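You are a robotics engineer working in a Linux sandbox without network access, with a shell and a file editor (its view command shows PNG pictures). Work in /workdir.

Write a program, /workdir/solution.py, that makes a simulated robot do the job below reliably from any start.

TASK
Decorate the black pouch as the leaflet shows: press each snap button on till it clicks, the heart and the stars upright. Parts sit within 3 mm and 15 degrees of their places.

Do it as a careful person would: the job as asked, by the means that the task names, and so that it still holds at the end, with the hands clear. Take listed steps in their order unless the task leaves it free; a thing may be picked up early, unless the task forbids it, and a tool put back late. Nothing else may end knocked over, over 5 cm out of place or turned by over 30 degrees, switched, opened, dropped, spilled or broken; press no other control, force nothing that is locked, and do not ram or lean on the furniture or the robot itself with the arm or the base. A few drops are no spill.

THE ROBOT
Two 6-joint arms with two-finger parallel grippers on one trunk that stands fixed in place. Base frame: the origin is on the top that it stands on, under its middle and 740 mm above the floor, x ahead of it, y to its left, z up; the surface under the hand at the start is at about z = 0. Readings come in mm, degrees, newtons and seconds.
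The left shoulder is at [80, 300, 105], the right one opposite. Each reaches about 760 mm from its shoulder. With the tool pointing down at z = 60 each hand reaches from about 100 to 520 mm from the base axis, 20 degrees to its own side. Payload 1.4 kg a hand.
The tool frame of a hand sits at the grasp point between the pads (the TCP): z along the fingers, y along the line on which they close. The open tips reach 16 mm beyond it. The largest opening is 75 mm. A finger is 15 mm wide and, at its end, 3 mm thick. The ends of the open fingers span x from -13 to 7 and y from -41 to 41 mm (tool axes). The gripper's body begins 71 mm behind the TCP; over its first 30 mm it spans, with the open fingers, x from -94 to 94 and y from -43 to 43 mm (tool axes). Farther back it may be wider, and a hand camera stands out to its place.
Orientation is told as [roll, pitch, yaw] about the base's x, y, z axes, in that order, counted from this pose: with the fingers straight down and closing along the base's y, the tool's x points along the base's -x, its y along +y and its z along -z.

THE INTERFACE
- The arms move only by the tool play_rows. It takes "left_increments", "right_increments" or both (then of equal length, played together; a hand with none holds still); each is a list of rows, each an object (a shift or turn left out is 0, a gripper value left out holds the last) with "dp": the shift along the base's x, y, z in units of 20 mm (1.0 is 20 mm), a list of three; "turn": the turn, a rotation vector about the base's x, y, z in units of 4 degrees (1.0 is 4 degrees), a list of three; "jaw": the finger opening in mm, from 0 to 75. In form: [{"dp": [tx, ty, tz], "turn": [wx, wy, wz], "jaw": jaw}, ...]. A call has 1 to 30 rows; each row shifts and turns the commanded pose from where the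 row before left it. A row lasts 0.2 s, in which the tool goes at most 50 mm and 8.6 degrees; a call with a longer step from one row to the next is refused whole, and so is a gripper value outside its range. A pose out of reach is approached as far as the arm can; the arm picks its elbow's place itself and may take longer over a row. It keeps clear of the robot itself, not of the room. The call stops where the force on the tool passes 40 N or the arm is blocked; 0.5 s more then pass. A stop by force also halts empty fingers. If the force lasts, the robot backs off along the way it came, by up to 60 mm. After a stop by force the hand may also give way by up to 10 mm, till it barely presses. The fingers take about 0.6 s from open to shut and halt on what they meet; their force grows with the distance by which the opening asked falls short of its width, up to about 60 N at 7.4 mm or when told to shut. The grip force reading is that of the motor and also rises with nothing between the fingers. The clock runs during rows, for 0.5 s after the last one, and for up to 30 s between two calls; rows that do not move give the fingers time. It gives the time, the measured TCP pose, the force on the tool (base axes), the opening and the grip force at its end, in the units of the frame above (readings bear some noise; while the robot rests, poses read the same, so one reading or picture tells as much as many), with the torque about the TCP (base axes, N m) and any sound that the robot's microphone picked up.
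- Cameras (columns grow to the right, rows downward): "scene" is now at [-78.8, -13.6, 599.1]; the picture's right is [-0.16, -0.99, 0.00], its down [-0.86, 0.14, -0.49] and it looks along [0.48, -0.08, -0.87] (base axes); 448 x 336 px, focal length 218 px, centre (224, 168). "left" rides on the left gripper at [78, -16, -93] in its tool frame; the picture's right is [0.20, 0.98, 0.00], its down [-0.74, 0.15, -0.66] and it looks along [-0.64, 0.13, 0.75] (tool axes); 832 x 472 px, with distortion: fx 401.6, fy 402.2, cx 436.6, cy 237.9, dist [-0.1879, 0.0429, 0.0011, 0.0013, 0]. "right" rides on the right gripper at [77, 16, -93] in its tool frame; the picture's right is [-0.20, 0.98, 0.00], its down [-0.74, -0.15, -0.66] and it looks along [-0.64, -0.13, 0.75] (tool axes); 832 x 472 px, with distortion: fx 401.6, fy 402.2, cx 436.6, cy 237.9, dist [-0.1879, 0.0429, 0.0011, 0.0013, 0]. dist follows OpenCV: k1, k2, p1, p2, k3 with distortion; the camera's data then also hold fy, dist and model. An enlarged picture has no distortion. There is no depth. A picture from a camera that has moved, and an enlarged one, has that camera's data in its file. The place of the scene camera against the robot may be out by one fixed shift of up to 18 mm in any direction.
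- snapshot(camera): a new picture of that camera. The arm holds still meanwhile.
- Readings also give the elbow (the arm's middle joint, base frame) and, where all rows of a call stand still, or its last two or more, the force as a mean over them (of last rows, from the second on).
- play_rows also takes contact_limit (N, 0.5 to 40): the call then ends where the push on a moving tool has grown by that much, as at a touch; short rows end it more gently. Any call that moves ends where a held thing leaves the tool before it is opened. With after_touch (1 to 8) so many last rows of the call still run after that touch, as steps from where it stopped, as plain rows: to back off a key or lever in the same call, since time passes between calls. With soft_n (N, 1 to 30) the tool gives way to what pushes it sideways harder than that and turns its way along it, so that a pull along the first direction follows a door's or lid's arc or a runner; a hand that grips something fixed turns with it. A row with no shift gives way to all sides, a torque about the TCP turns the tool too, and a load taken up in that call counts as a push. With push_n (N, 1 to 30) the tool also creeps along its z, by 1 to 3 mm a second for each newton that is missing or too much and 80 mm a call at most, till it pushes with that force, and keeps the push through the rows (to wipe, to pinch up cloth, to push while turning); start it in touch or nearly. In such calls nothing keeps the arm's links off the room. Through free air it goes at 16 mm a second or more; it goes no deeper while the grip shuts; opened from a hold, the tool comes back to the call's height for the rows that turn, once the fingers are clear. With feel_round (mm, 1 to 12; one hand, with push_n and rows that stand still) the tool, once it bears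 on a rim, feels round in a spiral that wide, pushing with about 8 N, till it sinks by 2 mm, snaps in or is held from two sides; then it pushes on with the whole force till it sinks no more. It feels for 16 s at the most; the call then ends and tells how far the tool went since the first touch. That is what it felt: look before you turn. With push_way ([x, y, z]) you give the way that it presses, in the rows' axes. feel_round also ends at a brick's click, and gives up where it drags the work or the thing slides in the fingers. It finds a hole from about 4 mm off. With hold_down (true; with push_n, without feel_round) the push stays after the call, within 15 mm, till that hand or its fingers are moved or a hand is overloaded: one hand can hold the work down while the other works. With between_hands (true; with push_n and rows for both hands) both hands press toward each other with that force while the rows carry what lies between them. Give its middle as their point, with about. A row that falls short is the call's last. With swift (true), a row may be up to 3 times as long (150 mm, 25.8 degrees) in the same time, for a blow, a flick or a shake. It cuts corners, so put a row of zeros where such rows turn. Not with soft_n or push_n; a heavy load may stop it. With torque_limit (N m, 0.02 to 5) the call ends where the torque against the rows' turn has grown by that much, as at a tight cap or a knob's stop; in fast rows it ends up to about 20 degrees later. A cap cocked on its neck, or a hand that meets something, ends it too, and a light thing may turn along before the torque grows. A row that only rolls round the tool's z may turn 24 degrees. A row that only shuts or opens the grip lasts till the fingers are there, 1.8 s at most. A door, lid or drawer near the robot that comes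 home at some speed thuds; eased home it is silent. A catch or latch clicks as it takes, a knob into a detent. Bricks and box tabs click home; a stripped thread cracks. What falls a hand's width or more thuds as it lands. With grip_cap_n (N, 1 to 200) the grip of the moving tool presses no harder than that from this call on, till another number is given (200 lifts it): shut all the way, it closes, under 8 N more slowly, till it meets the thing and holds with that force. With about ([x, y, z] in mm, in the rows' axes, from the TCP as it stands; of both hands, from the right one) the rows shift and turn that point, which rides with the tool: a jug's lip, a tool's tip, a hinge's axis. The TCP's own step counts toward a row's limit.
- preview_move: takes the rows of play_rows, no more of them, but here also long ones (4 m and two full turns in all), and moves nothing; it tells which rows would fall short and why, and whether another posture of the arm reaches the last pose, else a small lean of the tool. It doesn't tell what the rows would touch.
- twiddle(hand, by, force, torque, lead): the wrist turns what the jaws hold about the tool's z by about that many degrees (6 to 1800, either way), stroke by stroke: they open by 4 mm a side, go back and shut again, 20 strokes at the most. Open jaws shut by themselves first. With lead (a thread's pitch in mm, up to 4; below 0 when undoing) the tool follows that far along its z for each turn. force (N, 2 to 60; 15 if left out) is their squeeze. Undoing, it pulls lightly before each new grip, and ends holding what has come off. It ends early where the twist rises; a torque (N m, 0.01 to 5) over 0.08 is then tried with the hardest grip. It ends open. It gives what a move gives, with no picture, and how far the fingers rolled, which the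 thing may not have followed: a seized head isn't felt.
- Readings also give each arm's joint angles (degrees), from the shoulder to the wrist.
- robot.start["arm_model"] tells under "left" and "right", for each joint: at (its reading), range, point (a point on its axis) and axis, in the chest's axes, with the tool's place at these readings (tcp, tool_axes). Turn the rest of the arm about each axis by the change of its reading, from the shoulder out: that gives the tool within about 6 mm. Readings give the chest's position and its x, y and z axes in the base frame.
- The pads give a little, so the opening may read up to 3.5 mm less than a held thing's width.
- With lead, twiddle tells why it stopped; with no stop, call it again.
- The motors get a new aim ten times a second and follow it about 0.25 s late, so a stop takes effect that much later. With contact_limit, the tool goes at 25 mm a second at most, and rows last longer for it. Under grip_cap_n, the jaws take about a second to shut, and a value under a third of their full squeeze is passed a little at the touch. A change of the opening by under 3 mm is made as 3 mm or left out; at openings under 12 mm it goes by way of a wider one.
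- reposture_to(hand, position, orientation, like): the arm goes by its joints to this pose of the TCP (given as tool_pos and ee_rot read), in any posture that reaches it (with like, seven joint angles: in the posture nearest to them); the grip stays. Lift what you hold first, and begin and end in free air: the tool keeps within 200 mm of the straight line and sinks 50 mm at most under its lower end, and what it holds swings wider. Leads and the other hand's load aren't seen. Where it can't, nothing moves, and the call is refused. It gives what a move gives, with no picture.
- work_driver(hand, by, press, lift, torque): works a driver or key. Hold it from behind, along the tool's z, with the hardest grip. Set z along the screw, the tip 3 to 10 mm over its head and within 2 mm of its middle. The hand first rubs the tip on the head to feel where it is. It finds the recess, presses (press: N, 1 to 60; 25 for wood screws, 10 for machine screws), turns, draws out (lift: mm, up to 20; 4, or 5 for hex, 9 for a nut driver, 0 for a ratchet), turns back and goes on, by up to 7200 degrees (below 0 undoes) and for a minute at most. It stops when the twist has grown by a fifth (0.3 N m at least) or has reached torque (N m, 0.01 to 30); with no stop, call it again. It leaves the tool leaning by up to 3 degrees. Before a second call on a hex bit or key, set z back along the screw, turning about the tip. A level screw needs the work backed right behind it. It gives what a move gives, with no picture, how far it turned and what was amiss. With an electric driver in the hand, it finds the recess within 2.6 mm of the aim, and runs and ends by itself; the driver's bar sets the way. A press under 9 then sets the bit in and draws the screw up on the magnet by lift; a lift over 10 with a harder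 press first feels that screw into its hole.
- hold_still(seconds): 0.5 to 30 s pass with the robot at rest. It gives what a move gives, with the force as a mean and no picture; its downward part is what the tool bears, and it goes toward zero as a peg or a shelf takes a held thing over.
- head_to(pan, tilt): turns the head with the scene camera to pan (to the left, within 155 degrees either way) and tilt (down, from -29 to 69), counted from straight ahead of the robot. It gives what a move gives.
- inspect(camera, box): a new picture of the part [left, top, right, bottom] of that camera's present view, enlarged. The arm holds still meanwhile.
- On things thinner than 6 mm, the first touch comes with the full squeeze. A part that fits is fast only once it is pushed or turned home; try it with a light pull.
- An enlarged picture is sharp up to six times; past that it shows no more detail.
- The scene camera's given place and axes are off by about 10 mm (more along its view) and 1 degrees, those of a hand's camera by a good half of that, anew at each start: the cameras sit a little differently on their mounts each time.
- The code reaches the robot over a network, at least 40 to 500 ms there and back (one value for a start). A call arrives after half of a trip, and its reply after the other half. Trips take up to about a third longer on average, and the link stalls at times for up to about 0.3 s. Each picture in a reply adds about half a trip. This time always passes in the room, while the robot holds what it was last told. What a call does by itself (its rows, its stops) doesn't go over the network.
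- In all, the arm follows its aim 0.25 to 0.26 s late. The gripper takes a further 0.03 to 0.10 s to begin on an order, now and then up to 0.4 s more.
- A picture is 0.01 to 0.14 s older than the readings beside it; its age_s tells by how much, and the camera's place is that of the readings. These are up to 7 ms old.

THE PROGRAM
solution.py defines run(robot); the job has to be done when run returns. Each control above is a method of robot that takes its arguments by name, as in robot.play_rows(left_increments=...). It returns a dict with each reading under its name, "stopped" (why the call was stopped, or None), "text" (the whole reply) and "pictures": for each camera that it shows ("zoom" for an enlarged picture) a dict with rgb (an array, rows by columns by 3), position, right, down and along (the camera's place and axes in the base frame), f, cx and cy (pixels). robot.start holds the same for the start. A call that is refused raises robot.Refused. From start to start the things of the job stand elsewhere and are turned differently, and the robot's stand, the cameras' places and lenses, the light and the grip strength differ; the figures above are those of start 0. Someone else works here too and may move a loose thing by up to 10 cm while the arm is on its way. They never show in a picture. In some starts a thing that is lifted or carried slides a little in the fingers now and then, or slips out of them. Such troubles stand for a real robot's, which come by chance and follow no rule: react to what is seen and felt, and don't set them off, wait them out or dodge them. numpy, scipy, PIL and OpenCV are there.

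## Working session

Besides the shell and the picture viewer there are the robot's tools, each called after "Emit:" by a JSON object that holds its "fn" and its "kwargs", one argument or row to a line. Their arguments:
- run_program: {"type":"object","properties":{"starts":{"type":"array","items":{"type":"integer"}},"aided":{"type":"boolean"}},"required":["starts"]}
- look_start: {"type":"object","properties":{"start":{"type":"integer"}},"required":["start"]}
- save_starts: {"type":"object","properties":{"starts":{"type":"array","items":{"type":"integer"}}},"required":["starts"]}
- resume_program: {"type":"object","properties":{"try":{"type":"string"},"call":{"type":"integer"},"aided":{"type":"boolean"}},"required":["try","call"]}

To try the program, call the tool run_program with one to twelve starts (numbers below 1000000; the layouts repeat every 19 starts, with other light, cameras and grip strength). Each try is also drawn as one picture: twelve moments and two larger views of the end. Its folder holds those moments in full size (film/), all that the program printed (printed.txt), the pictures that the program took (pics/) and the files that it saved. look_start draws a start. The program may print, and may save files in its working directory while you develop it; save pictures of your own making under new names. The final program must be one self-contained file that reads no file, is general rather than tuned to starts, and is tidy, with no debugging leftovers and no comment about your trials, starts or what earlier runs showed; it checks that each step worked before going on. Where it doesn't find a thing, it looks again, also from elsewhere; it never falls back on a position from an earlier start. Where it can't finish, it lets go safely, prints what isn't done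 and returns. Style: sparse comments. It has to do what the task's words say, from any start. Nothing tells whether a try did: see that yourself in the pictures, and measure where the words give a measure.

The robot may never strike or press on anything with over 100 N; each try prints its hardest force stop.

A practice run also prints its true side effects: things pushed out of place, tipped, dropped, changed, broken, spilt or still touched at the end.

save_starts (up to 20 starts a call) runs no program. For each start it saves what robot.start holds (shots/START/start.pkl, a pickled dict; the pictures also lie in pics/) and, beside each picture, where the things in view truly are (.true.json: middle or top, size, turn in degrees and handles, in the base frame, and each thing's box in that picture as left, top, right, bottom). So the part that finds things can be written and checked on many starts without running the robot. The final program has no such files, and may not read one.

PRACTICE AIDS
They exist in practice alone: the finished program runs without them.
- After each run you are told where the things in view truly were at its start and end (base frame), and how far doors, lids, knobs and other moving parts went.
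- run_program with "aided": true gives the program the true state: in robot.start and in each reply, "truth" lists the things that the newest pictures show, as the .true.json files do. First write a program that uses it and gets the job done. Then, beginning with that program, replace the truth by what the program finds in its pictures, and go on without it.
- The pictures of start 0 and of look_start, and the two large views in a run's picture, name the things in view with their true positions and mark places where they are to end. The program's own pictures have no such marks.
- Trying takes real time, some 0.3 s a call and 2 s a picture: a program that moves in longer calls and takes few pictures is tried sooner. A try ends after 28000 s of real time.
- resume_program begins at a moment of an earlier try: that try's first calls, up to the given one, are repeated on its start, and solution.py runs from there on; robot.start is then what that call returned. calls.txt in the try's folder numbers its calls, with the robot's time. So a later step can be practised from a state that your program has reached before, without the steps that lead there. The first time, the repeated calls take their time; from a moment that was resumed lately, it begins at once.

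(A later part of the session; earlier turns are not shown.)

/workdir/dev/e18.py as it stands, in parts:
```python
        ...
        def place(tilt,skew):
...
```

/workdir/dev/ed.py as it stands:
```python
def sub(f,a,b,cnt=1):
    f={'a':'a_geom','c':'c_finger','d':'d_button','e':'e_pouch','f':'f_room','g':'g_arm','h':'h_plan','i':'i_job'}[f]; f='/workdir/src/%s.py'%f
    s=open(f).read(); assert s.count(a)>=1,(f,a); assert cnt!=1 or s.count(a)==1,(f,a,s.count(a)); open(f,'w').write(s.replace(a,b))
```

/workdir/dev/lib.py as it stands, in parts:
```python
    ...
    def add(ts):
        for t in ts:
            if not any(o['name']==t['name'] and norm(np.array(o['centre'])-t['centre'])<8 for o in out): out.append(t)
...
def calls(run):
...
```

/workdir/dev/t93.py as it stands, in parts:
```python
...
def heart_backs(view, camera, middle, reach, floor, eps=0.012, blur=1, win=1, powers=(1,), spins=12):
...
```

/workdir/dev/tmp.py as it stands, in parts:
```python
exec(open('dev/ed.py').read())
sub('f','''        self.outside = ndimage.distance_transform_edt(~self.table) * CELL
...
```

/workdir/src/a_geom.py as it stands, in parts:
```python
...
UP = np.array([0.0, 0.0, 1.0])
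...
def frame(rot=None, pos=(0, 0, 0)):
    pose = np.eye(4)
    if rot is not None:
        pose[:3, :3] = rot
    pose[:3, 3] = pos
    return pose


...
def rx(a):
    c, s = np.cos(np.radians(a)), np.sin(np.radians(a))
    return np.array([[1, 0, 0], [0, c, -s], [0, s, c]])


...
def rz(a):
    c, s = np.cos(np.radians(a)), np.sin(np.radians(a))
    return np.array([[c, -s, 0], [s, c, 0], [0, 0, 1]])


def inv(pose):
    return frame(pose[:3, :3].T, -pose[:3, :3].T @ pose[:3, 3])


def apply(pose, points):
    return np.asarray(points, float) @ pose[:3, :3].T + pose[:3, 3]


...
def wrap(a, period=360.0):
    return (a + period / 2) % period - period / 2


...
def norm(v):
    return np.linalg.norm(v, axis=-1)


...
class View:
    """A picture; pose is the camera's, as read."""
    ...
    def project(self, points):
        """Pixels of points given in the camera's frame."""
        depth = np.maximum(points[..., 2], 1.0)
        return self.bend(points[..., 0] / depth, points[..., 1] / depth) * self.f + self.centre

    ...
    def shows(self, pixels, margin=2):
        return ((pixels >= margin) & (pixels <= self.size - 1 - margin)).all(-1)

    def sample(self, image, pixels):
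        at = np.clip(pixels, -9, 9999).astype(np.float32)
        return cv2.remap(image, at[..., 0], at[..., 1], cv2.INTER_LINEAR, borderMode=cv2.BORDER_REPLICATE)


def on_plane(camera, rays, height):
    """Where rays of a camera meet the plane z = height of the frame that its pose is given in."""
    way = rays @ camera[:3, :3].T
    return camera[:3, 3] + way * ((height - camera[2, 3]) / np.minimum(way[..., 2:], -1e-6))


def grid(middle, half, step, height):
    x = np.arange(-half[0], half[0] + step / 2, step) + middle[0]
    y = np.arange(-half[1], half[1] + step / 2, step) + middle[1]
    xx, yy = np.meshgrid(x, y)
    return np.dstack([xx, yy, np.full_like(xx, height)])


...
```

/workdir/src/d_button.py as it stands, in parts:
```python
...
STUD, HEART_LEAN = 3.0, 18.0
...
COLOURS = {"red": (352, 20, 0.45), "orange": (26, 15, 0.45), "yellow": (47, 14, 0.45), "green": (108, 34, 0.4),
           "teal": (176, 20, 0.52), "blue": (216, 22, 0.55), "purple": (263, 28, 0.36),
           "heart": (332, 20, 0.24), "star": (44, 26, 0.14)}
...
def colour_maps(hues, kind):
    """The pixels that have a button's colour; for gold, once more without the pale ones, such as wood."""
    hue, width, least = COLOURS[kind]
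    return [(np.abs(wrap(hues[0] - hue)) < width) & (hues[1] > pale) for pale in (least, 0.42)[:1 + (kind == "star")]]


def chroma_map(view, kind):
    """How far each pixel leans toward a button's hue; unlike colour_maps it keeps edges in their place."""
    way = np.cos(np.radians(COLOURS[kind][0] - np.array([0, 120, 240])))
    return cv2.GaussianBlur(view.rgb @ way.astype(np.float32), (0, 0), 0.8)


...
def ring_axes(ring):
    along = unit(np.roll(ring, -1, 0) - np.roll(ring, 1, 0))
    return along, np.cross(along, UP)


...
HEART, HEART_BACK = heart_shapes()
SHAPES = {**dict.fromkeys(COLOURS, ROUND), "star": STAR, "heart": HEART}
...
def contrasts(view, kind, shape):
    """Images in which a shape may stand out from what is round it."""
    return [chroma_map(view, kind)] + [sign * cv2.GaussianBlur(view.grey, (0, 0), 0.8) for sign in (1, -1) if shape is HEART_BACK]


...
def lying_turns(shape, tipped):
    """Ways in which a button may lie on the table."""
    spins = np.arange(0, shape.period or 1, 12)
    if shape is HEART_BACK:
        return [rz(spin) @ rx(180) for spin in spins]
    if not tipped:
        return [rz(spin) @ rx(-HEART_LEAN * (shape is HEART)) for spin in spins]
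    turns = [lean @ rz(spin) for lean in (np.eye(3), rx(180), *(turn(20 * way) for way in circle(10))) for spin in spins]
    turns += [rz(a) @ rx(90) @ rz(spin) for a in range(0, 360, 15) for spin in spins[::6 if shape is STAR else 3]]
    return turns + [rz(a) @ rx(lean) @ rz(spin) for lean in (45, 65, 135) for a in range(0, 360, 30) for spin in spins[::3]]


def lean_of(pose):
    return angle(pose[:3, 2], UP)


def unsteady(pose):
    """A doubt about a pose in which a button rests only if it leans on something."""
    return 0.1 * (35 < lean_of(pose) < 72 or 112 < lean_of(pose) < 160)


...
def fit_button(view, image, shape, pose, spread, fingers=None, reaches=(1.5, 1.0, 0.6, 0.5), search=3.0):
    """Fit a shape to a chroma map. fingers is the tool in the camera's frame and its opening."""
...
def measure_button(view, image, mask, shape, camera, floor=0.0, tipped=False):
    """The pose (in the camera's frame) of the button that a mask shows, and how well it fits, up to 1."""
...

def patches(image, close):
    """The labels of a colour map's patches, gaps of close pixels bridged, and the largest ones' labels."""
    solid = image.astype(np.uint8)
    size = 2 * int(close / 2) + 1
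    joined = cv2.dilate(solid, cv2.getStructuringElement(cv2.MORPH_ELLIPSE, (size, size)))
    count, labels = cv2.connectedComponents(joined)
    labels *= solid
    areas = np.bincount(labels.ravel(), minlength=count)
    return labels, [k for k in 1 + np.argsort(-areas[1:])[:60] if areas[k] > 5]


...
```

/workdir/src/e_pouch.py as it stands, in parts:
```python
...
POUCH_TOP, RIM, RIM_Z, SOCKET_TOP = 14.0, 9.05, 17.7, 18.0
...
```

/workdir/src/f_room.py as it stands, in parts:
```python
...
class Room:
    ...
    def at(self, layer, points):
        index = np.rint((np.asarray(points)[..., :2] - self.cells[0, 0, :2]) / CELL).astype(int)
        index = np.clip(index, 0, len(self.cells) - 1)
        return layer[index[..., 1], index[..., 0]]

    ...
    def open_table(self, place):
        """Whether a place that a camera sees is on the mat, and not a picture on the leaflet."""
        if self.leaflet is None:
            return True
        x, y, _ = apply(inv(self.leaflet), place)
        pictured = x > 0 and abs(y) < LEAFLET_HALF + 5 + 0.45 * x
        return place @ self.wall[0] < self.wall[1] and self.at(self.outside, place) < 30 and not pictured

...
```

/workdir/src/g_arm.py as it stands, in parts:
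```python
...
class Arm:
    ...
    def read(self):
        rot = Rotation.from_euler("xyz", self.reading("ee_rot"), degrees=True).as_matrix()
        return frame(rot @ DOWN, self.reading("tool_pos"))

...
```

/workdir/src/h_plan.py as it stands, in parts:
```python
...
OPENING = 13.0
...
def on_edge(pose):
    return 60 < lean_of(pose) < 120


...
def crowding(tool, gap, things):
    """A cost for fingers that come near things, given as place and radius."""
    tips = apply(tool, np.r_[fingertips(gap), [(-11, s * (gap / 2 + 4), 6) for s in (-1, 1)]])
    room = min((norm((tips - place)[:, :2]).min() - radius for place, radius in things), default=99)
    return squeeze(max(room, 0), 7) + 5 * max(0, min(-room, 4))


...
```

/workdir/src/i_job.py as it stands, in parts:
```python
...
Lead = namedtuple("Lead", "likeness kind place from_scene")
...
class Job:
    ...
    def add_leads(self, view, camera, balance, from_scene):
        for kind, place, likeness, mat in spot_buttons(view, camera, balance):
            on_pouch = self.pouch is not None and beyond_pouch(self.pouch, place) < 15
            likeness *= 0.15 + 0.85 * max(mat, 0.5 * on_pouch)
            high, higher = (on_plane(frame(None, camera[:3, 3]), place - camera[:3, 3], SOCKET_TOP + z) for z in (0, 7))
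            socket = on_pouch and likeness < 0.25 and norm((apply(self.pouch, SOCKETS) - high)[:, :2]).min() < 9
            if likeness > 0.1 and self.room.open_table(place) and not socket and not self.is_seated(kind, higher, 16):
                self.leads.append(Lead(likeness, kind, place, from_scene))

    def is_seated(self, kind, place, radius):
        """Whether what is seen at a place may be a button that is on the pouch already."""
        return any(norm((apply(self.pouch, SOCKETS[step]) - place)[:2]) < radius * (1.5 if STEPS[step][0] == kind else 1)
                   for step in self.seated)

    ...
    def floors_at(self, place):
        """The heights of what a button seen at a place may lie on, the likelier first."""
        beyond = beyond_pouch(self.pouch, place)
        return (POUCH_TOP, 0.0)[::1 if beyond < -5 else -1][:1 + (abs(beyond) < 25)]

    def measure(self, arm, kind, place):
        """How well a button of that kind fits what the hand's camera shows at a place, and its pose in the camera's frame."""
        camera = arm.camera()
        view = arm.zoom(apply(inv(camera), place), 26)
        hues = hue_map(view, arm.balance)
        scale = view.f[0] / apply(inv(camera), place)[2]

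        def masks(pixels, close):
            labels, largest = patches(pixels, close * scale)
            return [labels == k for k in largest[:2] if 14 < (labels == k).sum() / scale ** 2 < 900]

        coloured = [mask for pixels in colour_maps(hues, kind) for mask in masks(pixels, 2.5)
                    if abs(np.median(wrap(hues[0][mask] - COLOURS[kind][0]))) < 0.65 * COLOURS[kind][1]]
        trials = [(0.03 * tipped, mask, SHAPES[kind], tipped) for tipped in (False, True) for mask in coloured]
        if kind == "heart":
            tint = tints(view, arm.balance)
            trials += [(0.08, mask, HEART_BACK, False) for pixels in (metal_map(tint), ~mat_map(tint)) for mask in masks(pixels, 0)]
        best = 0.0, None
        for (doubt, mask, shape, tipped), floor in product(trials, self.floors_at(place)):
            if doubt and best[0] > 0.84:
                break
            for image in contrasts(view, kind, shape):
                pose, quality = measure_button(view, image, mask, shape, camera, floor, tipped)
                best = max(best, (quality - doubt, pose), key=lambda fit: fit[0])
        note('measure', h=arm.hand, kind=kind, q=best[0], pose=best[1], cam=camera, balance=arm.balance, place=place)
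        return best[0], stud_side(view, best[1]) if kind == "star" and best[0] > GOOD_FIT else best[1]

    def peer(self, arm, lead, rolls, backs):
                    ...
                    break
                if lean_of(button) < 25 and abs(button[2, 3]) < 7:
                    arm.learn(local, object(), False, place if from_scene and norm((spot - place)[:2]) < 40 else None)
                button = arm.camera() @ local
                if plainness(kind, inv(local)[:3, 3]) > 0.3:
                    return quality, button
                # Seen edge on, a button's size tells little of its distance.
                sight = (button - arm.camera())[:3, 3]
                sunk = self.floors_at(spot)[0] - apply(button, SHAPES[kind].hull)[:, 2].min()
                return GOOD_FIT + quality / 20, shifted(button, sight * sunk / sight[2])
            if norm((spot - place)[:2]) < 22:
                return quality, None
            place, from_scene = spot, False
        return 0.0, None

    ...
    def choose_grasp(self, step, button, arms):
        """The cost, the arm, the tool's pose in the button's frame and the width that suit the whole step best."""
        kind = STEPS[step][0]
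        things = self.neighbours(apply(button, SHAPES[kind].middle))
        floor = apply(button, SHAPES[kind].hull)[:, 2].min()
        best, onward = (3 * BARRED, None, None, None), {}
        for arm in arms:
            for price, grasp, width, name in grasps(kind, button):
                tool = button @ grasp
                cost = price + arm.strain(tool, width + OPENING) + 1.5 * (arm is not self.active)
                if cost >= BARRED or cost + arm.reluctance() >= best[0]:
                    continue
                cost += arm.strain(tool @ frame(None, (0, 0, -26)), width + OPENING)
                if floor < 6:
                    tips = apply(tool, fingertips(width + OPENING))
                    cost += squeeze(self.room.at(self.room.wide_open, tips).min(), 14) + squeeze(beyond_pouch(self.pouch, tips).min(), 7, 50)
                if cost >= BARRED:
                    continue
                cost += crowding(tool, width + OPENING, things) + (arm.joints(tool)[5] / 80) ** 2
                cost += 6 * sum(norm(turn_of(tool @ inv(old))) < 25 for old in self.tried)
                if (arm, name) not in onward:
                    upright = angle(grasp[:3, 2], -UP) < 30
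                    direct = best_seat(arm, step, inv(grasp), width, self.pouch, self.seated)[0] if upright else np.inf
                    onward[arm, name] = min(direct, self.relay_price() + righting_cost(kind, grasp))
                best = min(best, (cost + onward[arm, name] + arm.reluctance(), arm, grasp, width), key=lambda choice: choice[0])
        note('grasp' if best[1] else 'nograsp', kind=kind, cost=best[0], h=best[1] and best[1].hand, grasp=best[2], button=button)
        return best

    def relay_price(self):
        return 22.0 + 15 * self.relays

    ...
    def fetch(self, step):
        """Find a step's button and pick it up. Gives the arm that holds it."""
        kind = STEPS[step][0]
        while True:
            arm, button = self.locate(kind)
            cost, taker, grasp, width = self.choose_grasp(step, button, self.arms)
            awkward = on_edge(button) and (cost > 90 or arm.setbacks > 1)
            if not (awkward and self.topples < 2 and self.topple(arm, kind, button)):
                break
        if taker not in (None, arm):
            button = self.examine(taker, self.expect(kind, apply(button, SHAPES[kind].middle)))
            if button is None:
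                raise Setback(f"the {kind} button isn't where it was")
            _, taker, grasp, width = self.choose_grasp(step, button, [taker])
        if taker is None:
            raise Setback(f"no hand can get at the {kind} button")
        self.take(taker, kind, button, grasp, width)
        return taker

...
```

View /tmp/z.png

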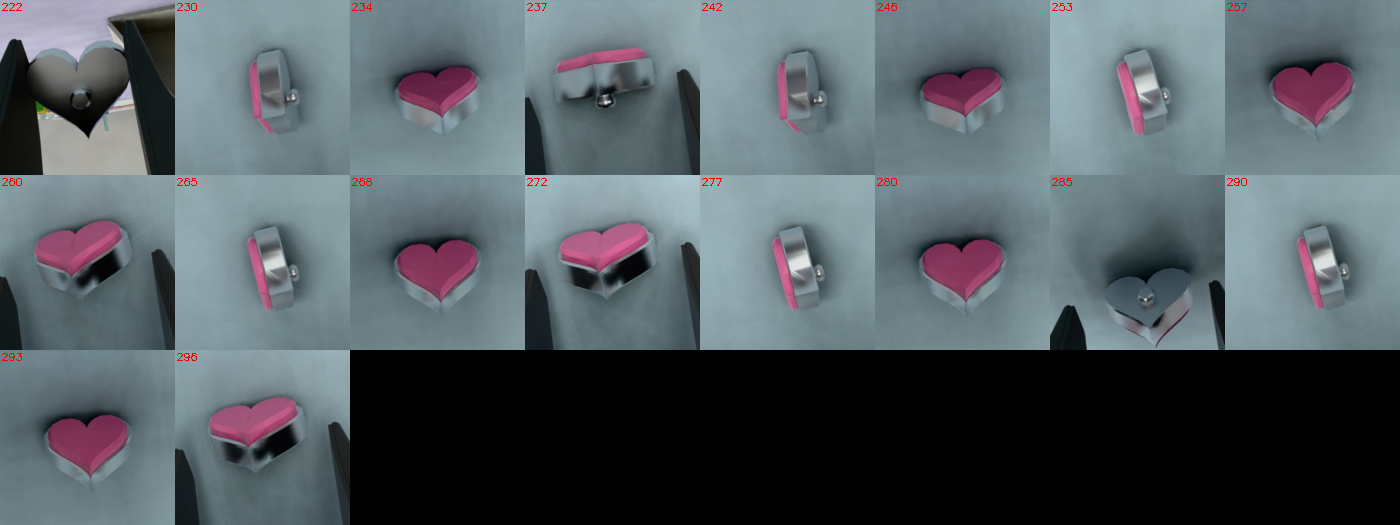

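```bash
cd /workdir && cat > /tmp/p4.py <<'E'
exec(open('dev/ed.py').read())
sub('d','''    if shape is HEART_BACK:
        return [rz(spin) @ rx(180) for spin in spins]
''','')
sub('d','''def patches(image, close):''','''def heart_backs(view, camera, middle, reach, floor):
    """The best matches round a middle for the outline of a heart that lies on its face, as score and pose.
    Its metal back may be lighter or darker than what is round it, so the edges' directions are doubled."""
    step, ring = 0.6, HEART_BACK.layers[0][0][0]
    cells = grid(middle, (reach + 17, reach + 17), step, floor + 11)
    pixels = view.project(apply(inv(camera), cells))
    down, along = np.gradient(cv2.GaussianBlur(np.log(view.sample(view.rgb, pixels) + 12), (0, 0), 1), axis=(0, 1))
    edges = ((along + 1j * down) ** 2).mean(2) * view.shows(pixels)
    edges = (edges / (np.abs(edges) + 0.012 ** 2)).astype(np.complex64)
    turns, scores = [rz(spin) @ rx(180) for spin in range(0, 360, 12)], []
    for rot in turns:
        kernel = np.zeros((57, 57), np.complex64)
        columns, rows = np.round(ring @ rot[:2].T / step).astype(int).T + 28
        np.add.at(kernel, (rows, columns), (ring_axes(ring)[1] @ rot.T @ [1, 1j, 0]) ** 2 / len(ring))
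        scores.append(sum(cv2.filter2D(part(edges), -1, part(kernel), borderType=cv2.BORDER_CONSTANT) for part in (np.real, np.imag)))
    best, which = np.max(scores, 0), np.argmax(scores, 0)
    tops = best == ndimage.maximum_filter(best, 35)
    return [(best[tops][k], frame(turns[which[tops][k]], cells[tops][k] + STUD * UP)) for k in np.argsort(-best[tops])[:3]]


def measure_back(view, camera, place, floor):
    """As measure_button, for a heart that lies on its face near a place."""
    score, guess = heart_backs(view, camera, place, 16, floor)[0]
    spread = [8, 8, 8, *[6 if floor else 2] * 2, 6]
    pose, share = max((fit_button(view, image, HEART_BACK, inv(camera) @ guess, spread, None, (2, 1.5, 1, 0.6, 0.5), 1.2)
                       for image in contrasts(view, "heart", HEART_BACK)), key=lambda fit: fit[1])
    return pose, (score + share) / 2


def patches(image, close):''')
sub('d','''def unsteady(pose):''','''def bottom(kind, pose):
    return apply(pose, SHAPES[kind].hull)[:, 2].min()


def unsteady(pose):''')
s=open('src/i_job.py').read()
a=s.index('        def masks(pixels, close):'); b=s.index("        note('measure'")
s=s[:a]+'''        floors, coloured, best = self.floors_at(place), [], (0.0, None)
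        for pixels in colour_maps(hues, kind):
            labels, largest = patches(pixels, 2.5 * scale)
            coloured += [mask for mask in (labels == k for k in largest[:2]) if 14 < mask.sum() / scale ** 2 < 900
                         and abs(np.median(wrap(hues[0][mask] - COLOURS[kind][0]))) < 0.65 * COLOURS[kind][1]]

        def rated(pose, quality, floor):
            # The heart's flat face looks alike lying and standing, but only one of them rests on the floor.
            afloat = abs(bottom(kind, camera @ pose) - floor) * (kind == "heart")
            return max(best, (quality - np.clip(0.025 * (afloat - 5.5), 0, 0.12), pose), key=lambda fit: fit[0])

        for tipped, mask, floor in product((False, True), coloured, floors):
            if not tipped or best[0] <= 0.84:
                pose, quality = measure_button(view, chroma_map(view, kind), mask, SHAPES[kind], camera, floor, tipped)
                best = rated(pose, quality - 0.03 * tipped, floor)
        if kind == "heart" and all(mask.sum() < 130 * scale ** 2 for mask in coloured):
            for floor in floors:
                best = rated(*measure_back(view, camera, place, floor), floor)
'''+s[b:]
s=s.replace('scale = view.f[0] / apply(inv(camera), place)[2]\n\n        floors','scale = view.f[0] / apply(inv(camera), place)[2]\n        floors')
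s=s.replace("apply(button, SHAPES[kind].hull)[:, 2].min()","bottom(kind, button)")
open('src/i_job.py','w').write(s)
sub('h',"apply(button, SHAPES[kind].hull)[:, 2].min()","bottom(kind, button)")
sub('i','''                self.leads.append(Lead(likeness, kind, place, from_scene))
''','''                self.leads.append(Lead(likeness, kind, place, from_scene))
        for floor in (0.0, POUCH_TOP) if self.tried and not self.seated and not from_scene else ():
            for score, pose in heart_backs(view, camera, on_plane(camera, UP, 0), 130, floor):
                if score > 0.55 and floor in self.floors_at(pose[:3, 3]) and self.room.open_table(pose[:3, 3]):
                    self.leads.append(Lead(score - 0.3, "heart", apply(pose, HEART.middle), False))
''')
sub('i','''            awkward = on_edge(button) and (cost > 90 or arm.setbacks > 1)
''','''            patience = 2 * (kind == "heart")
            awkward = on_edge(button) and (cost > 68 + 20 * patience + self.relay_price() or arm.setbacks > 1 + patience)
''')
sub('i','''cost += crowding(tool, width + OPENING, things) + (arm''','''cost += crowding(tool, width + OPENING, things) + 2 * crowding(tool, width + OPENING, self.met) + (arm''')
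E
python /tmp/p4.py && sed -n '/    def measure/,/    def peer/p' src/i_job.py
cat > dev/t95.py <<'E'
"redo the recorded heart measures with the present code"
exec(open('dev/lib.py').read())
def note(*a,**k): pass
from types import SimpleNamespace as NS
for spec in sys.argv[1:]:
    run,a,b=spec.split(':'); truth=None; out=[]; pouch=None
    for n,name,k,r,pic in calls('runs/'+run):
        for t in r.get('truth') or []:
            if 'heart' in t['name']: truth=t
        if name=='note:pouch' and k['q']>3.8: pouch=k['cam']@inv(k['pose'])
        if name=='note:measure' and k['kind']=='heart' and int(a)<=n<=int(b) and norm(np.array(truth['centre'][:2])-k['place'][:2])<38:
            job=Job.__new__(Job); job.pouch=pouch
            arm=NS(camera=lambda:k['cam'],zoom=lambda *a:View(pic),balance=k['balance'],hand='x')
            q,p=job.measure(arm,'heart',k['place'])
            f=lambda p:'-' if p is None else round(lean_of(k['cam']@p))
            out.append(f"{n}[{truth.get('tilt')}] {k['q']:.2f}/{f(k['pose'])}>{q:.2f}/{f(p)}")
    print(run,*out[:14],sep='  ',flush=True)
E
python dev/t95.py 050_start4:0:260 050_start2:0:620 046_start8:0:700 050_start10:0:600 050_start9:0:240 050_start11:0:430 050_start12:0:300
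```

```text
    def measure(self, arm, kind, place):
        """How well a button of that kind fits what the hand's camera shows at a place, and its pose in the camera's frame."""
        camera = arm.camera()
        view = arm.zoom(apply(inv(camera), place), 26)
        hues = hue_map(view, arm.balance)
        scale = view.f[0] / apply(inv(camera), place)[2]
        floors, coloured, best = self.floors_at(place), [], (0.0, None)
        for pixels in colour_maps(hues, kind):
            labels, largest = patches(pixels, 2.5 * scale)
            coloured += [mask for mask in (labels == k for k in largest[:2]) if 14 < mask.sum() / scale ** 2 < 900
                         and abs(np.median(wrap(hues[0][mask] - COLOURS[kind][0]))) < 0.65 * COLOURS[kind][1]]

        def rated(pose, quality, floor):
            # The heart's flat face looks alike lying and standing, but only one of them rests on the floor.
            afloat = abs(bottom(kind, camera @ pose) - floor) * (kind == "heart")
            return max(best, (quality - np.clip(0.025 * (afloat - 5.5), 0, 0.12), pose), key=lambda fit: fit[0])

        for tipped, mask, floor in product((False, True), coloured, floors):
            if not tipped or best[0] <= 0.84:
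                pose, quality = measure_button(view, chroma_map(view, kind), mask, SHAPES[kind], camera, floor, tipped)
                best = rated(pose, quality - 0.03 * tipped, floor)
        if kind == "heart" and all(mask.sum() < 130 * scale ** 2 for mask in coloured):
            for floor in floors:
                best = rated(*measure_back(view, camera, place, floor), floor)
        note('measure', h=arm.hand, kind=kind, q=best[0], pose=best[1], cam=camera, balance=arm.balance, place=place)
        return best[0], stud_side(view, best[1]) if kind == "star" and best[0] > GOOD_FIT else best[1]

    def peer(self, arm, lead, rolls, backs):
050_start4  33[18] 0.85/18>0.85/18  49[97] 0.80/85>0.68/85  57[97] 0.78/86>0.66/86  60[97] 0.64/84>0.52/84  63[97] 0.41/93>0.58/172  67[97] 0.93/95>0.93/95  83[97] 0.62/91>0.53/178  87[97] 0.75/84>0.67/84  97[180] 0.71/179>0.74/179  103[180] 0.85/176>0.89/177  128[180] 0.86/178>0.90/178  149[180] 0.87/178>0.90/178  169[180] 0.88/179>0.90/179  195[97] 0.61/85>0.49/85
050_start2  26[18] 0.96/18>0.96/18  43[180] 0.85/179>0.89/179  66[180] 0.83/179>0.95/179  92[97] 0.89/96>0.89/96  95[97] 0.85/96>0.85/96  99[97] 0.66/171>0.69/175  102[97] 0.74/86>0.62/86  111[18] 0.96/24>0.96/24  132[160] 0.42/34>0.54/169  411[160] 0.52/178>0.54/164  619[160] 0.47/168>0.54/174
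046_start8  35[18] 0.91/16>0.91/16  179[157] 0.36/83>0.62/169  223[157] 0.52/176>0.59/177  362[157] 0.42/176>0.70/173  416[157] 0.52/176>0.55/177  422[157] 0.42/167>0.57/178  434[157] 0.17/89>0.39/165  539[157] 0.34/84>0.86/158  700[157] 0.41/178>0.69/174
050_start10  26[18] 0.93/13>0.93/13  36[18] 0.91/13>0.91/13  53[97] 0.56/92>0.48/174  56[97] 0.41/180>0.55/174  60[97] 0.56/177>0.45/179  63[97] 0.45/89>0.44/89  66[97] 0.90/97>0.90/97  88[18] 0.96/16>0.96/16  116[180] 0.58/176>0.59/176  120[180] 0.00/->0.73/177  123[180] 0.32/176>0.27/173  352[180] 0.59/176>0.60/176  356[180] 0.00/->0.72/177  359[180] 0.35/177>0.28/172
050_start9  38[18] 0.92/18>0.92/18  57[18] 0.85/21>0.85/21  81[180] 0.67/177>0.34/176  85[180] 0.85/179>0.84/179  90[180] 0.80/179>0.87/179  113[97] 0.80/96>0.78/96  116[97] 0.88/97>0.88/97  120[97] 0.56/91>0.56/91  123[97] 0.90/95>0.90/95  145[18] 0.96/19>0.96/19  151[18] 0.92/16>0.92/16  170[180] 0.88/179>0.89/179  194[97] 0.89/95>0.89/95  215[18] 0.92/17>0.92/17
050_start11  27[18] 0.93/16>0.93/16  44[180] 0.83/175>0.86/175  65[180] 0.85/179>0.91/179  98[97] 0.48/86>0.43/178  101[97] 0.90/96>0.90/96  124[18] 0.96/15>0.96/15  130[18] 0.91/13>0.91/13  148[97] 0.88/98>0.88/98  152[97] 0.75/89>0.63/89  155[97] 0.49/94>0.50/177  166[97] 0.80/83>0.68/83  170[97] 0.82/98>0.81/98  183[97] 0.37/100>0.57/169  186[97] 0.85/92>0.84/92
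050_start12  37[18] 0.92/17>0.92/17  53[180] 0.86/180>0.85/180  80[97] 0.76/84>0.69/84  83[97] 0.47/174>0.66/173  87[97] 0.92/96>0.89/96  113[18] 0.95/17>0.95/17  135[180] 0.83/179>0.79/179  155[180] 0.88/179>0.84/179  178[180] 0.88/178>0.87/178  201[97] 0.88/99>0.76/99  204[97] 0.46/174>0.66/172  208[97] 0.92/96>0.88/96  216[180] 0.88/179>0.84/179  248[97] 0.77/85>0.65/85
```

```bash
cd /workdir && wc -l src/*.py && ls dev | head -200
```

```text
   261 src/a_geom.py
    68 src/c_finger.py
   357 src/d_button.py
   167 src/e_pouch.py
   146 src/f_room.py
   357 src/g_arm.py
   138 src/h_plan.py
   810 src/i_job.py
  2304 total
base.py
build.py
chk.py
cl.py
dbg.py
drops.py
e1.py
e10.py
e11.py
e12.py
e13.py
e14.py
e15.py
e16.py
e17.py
e18.py
e2.py
e3.py
e4.py
e5.py
e6.py
e7.py
e8.py
e9.py
ed.py
final_v11.py
final_v12.py
fingers.pkl
fits.pkl
flips.py
hearts.pkl
last.py
lib.py
mont.py
near_hits.pkl
pic.py
probes.pkl
pv.py
rep.py
replay.py
s1.py
s2.py
s_map.py
s_ng.py
s_t.py
self.pkl
show.py
src_old_ctx3
src_old_ctx4a
stars.pkl
sum.py
swap.py
t1.py
t10.py
t11.py
t12.py
t13.py
t14.py
t15.py
t16.py
t17.py
t18.py
t19.py
t2.py
t20.py
t21.py
t22.py
t23.py
t24.py
t25.py
t26.py
t27.py
t28.py
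t29.py
t3.py
t30.py
t31.py
t32.py
t33.py
t34.py
t35.py
t36.py
t37.py
t38.py
t39.py
t4.py
t40.py
t41.py
t42.py
t43.py
t5.py
t50.py
t51.py
t52.py
t53.py
t54.py
t55.py
t56.py
t57.py
t58.py
t59.py
t6.py
t60.py
t61.py
t62.py
t7.py
t70.py
t71.py
t72.py
t73.py
t74.py
t75.py
t76.py
t8.py
t80.py
t81.py
t82.py
t83.py
t84.py
t85.py
t86.py
t87.py
t88.py
t89.py
t9.py
t90.py
t91.py
t92.py
t93.py
t94.py
t95.py
tim.py
tmp.py
track.py
views.pkl
x1.py
x2.py
zs.py
```

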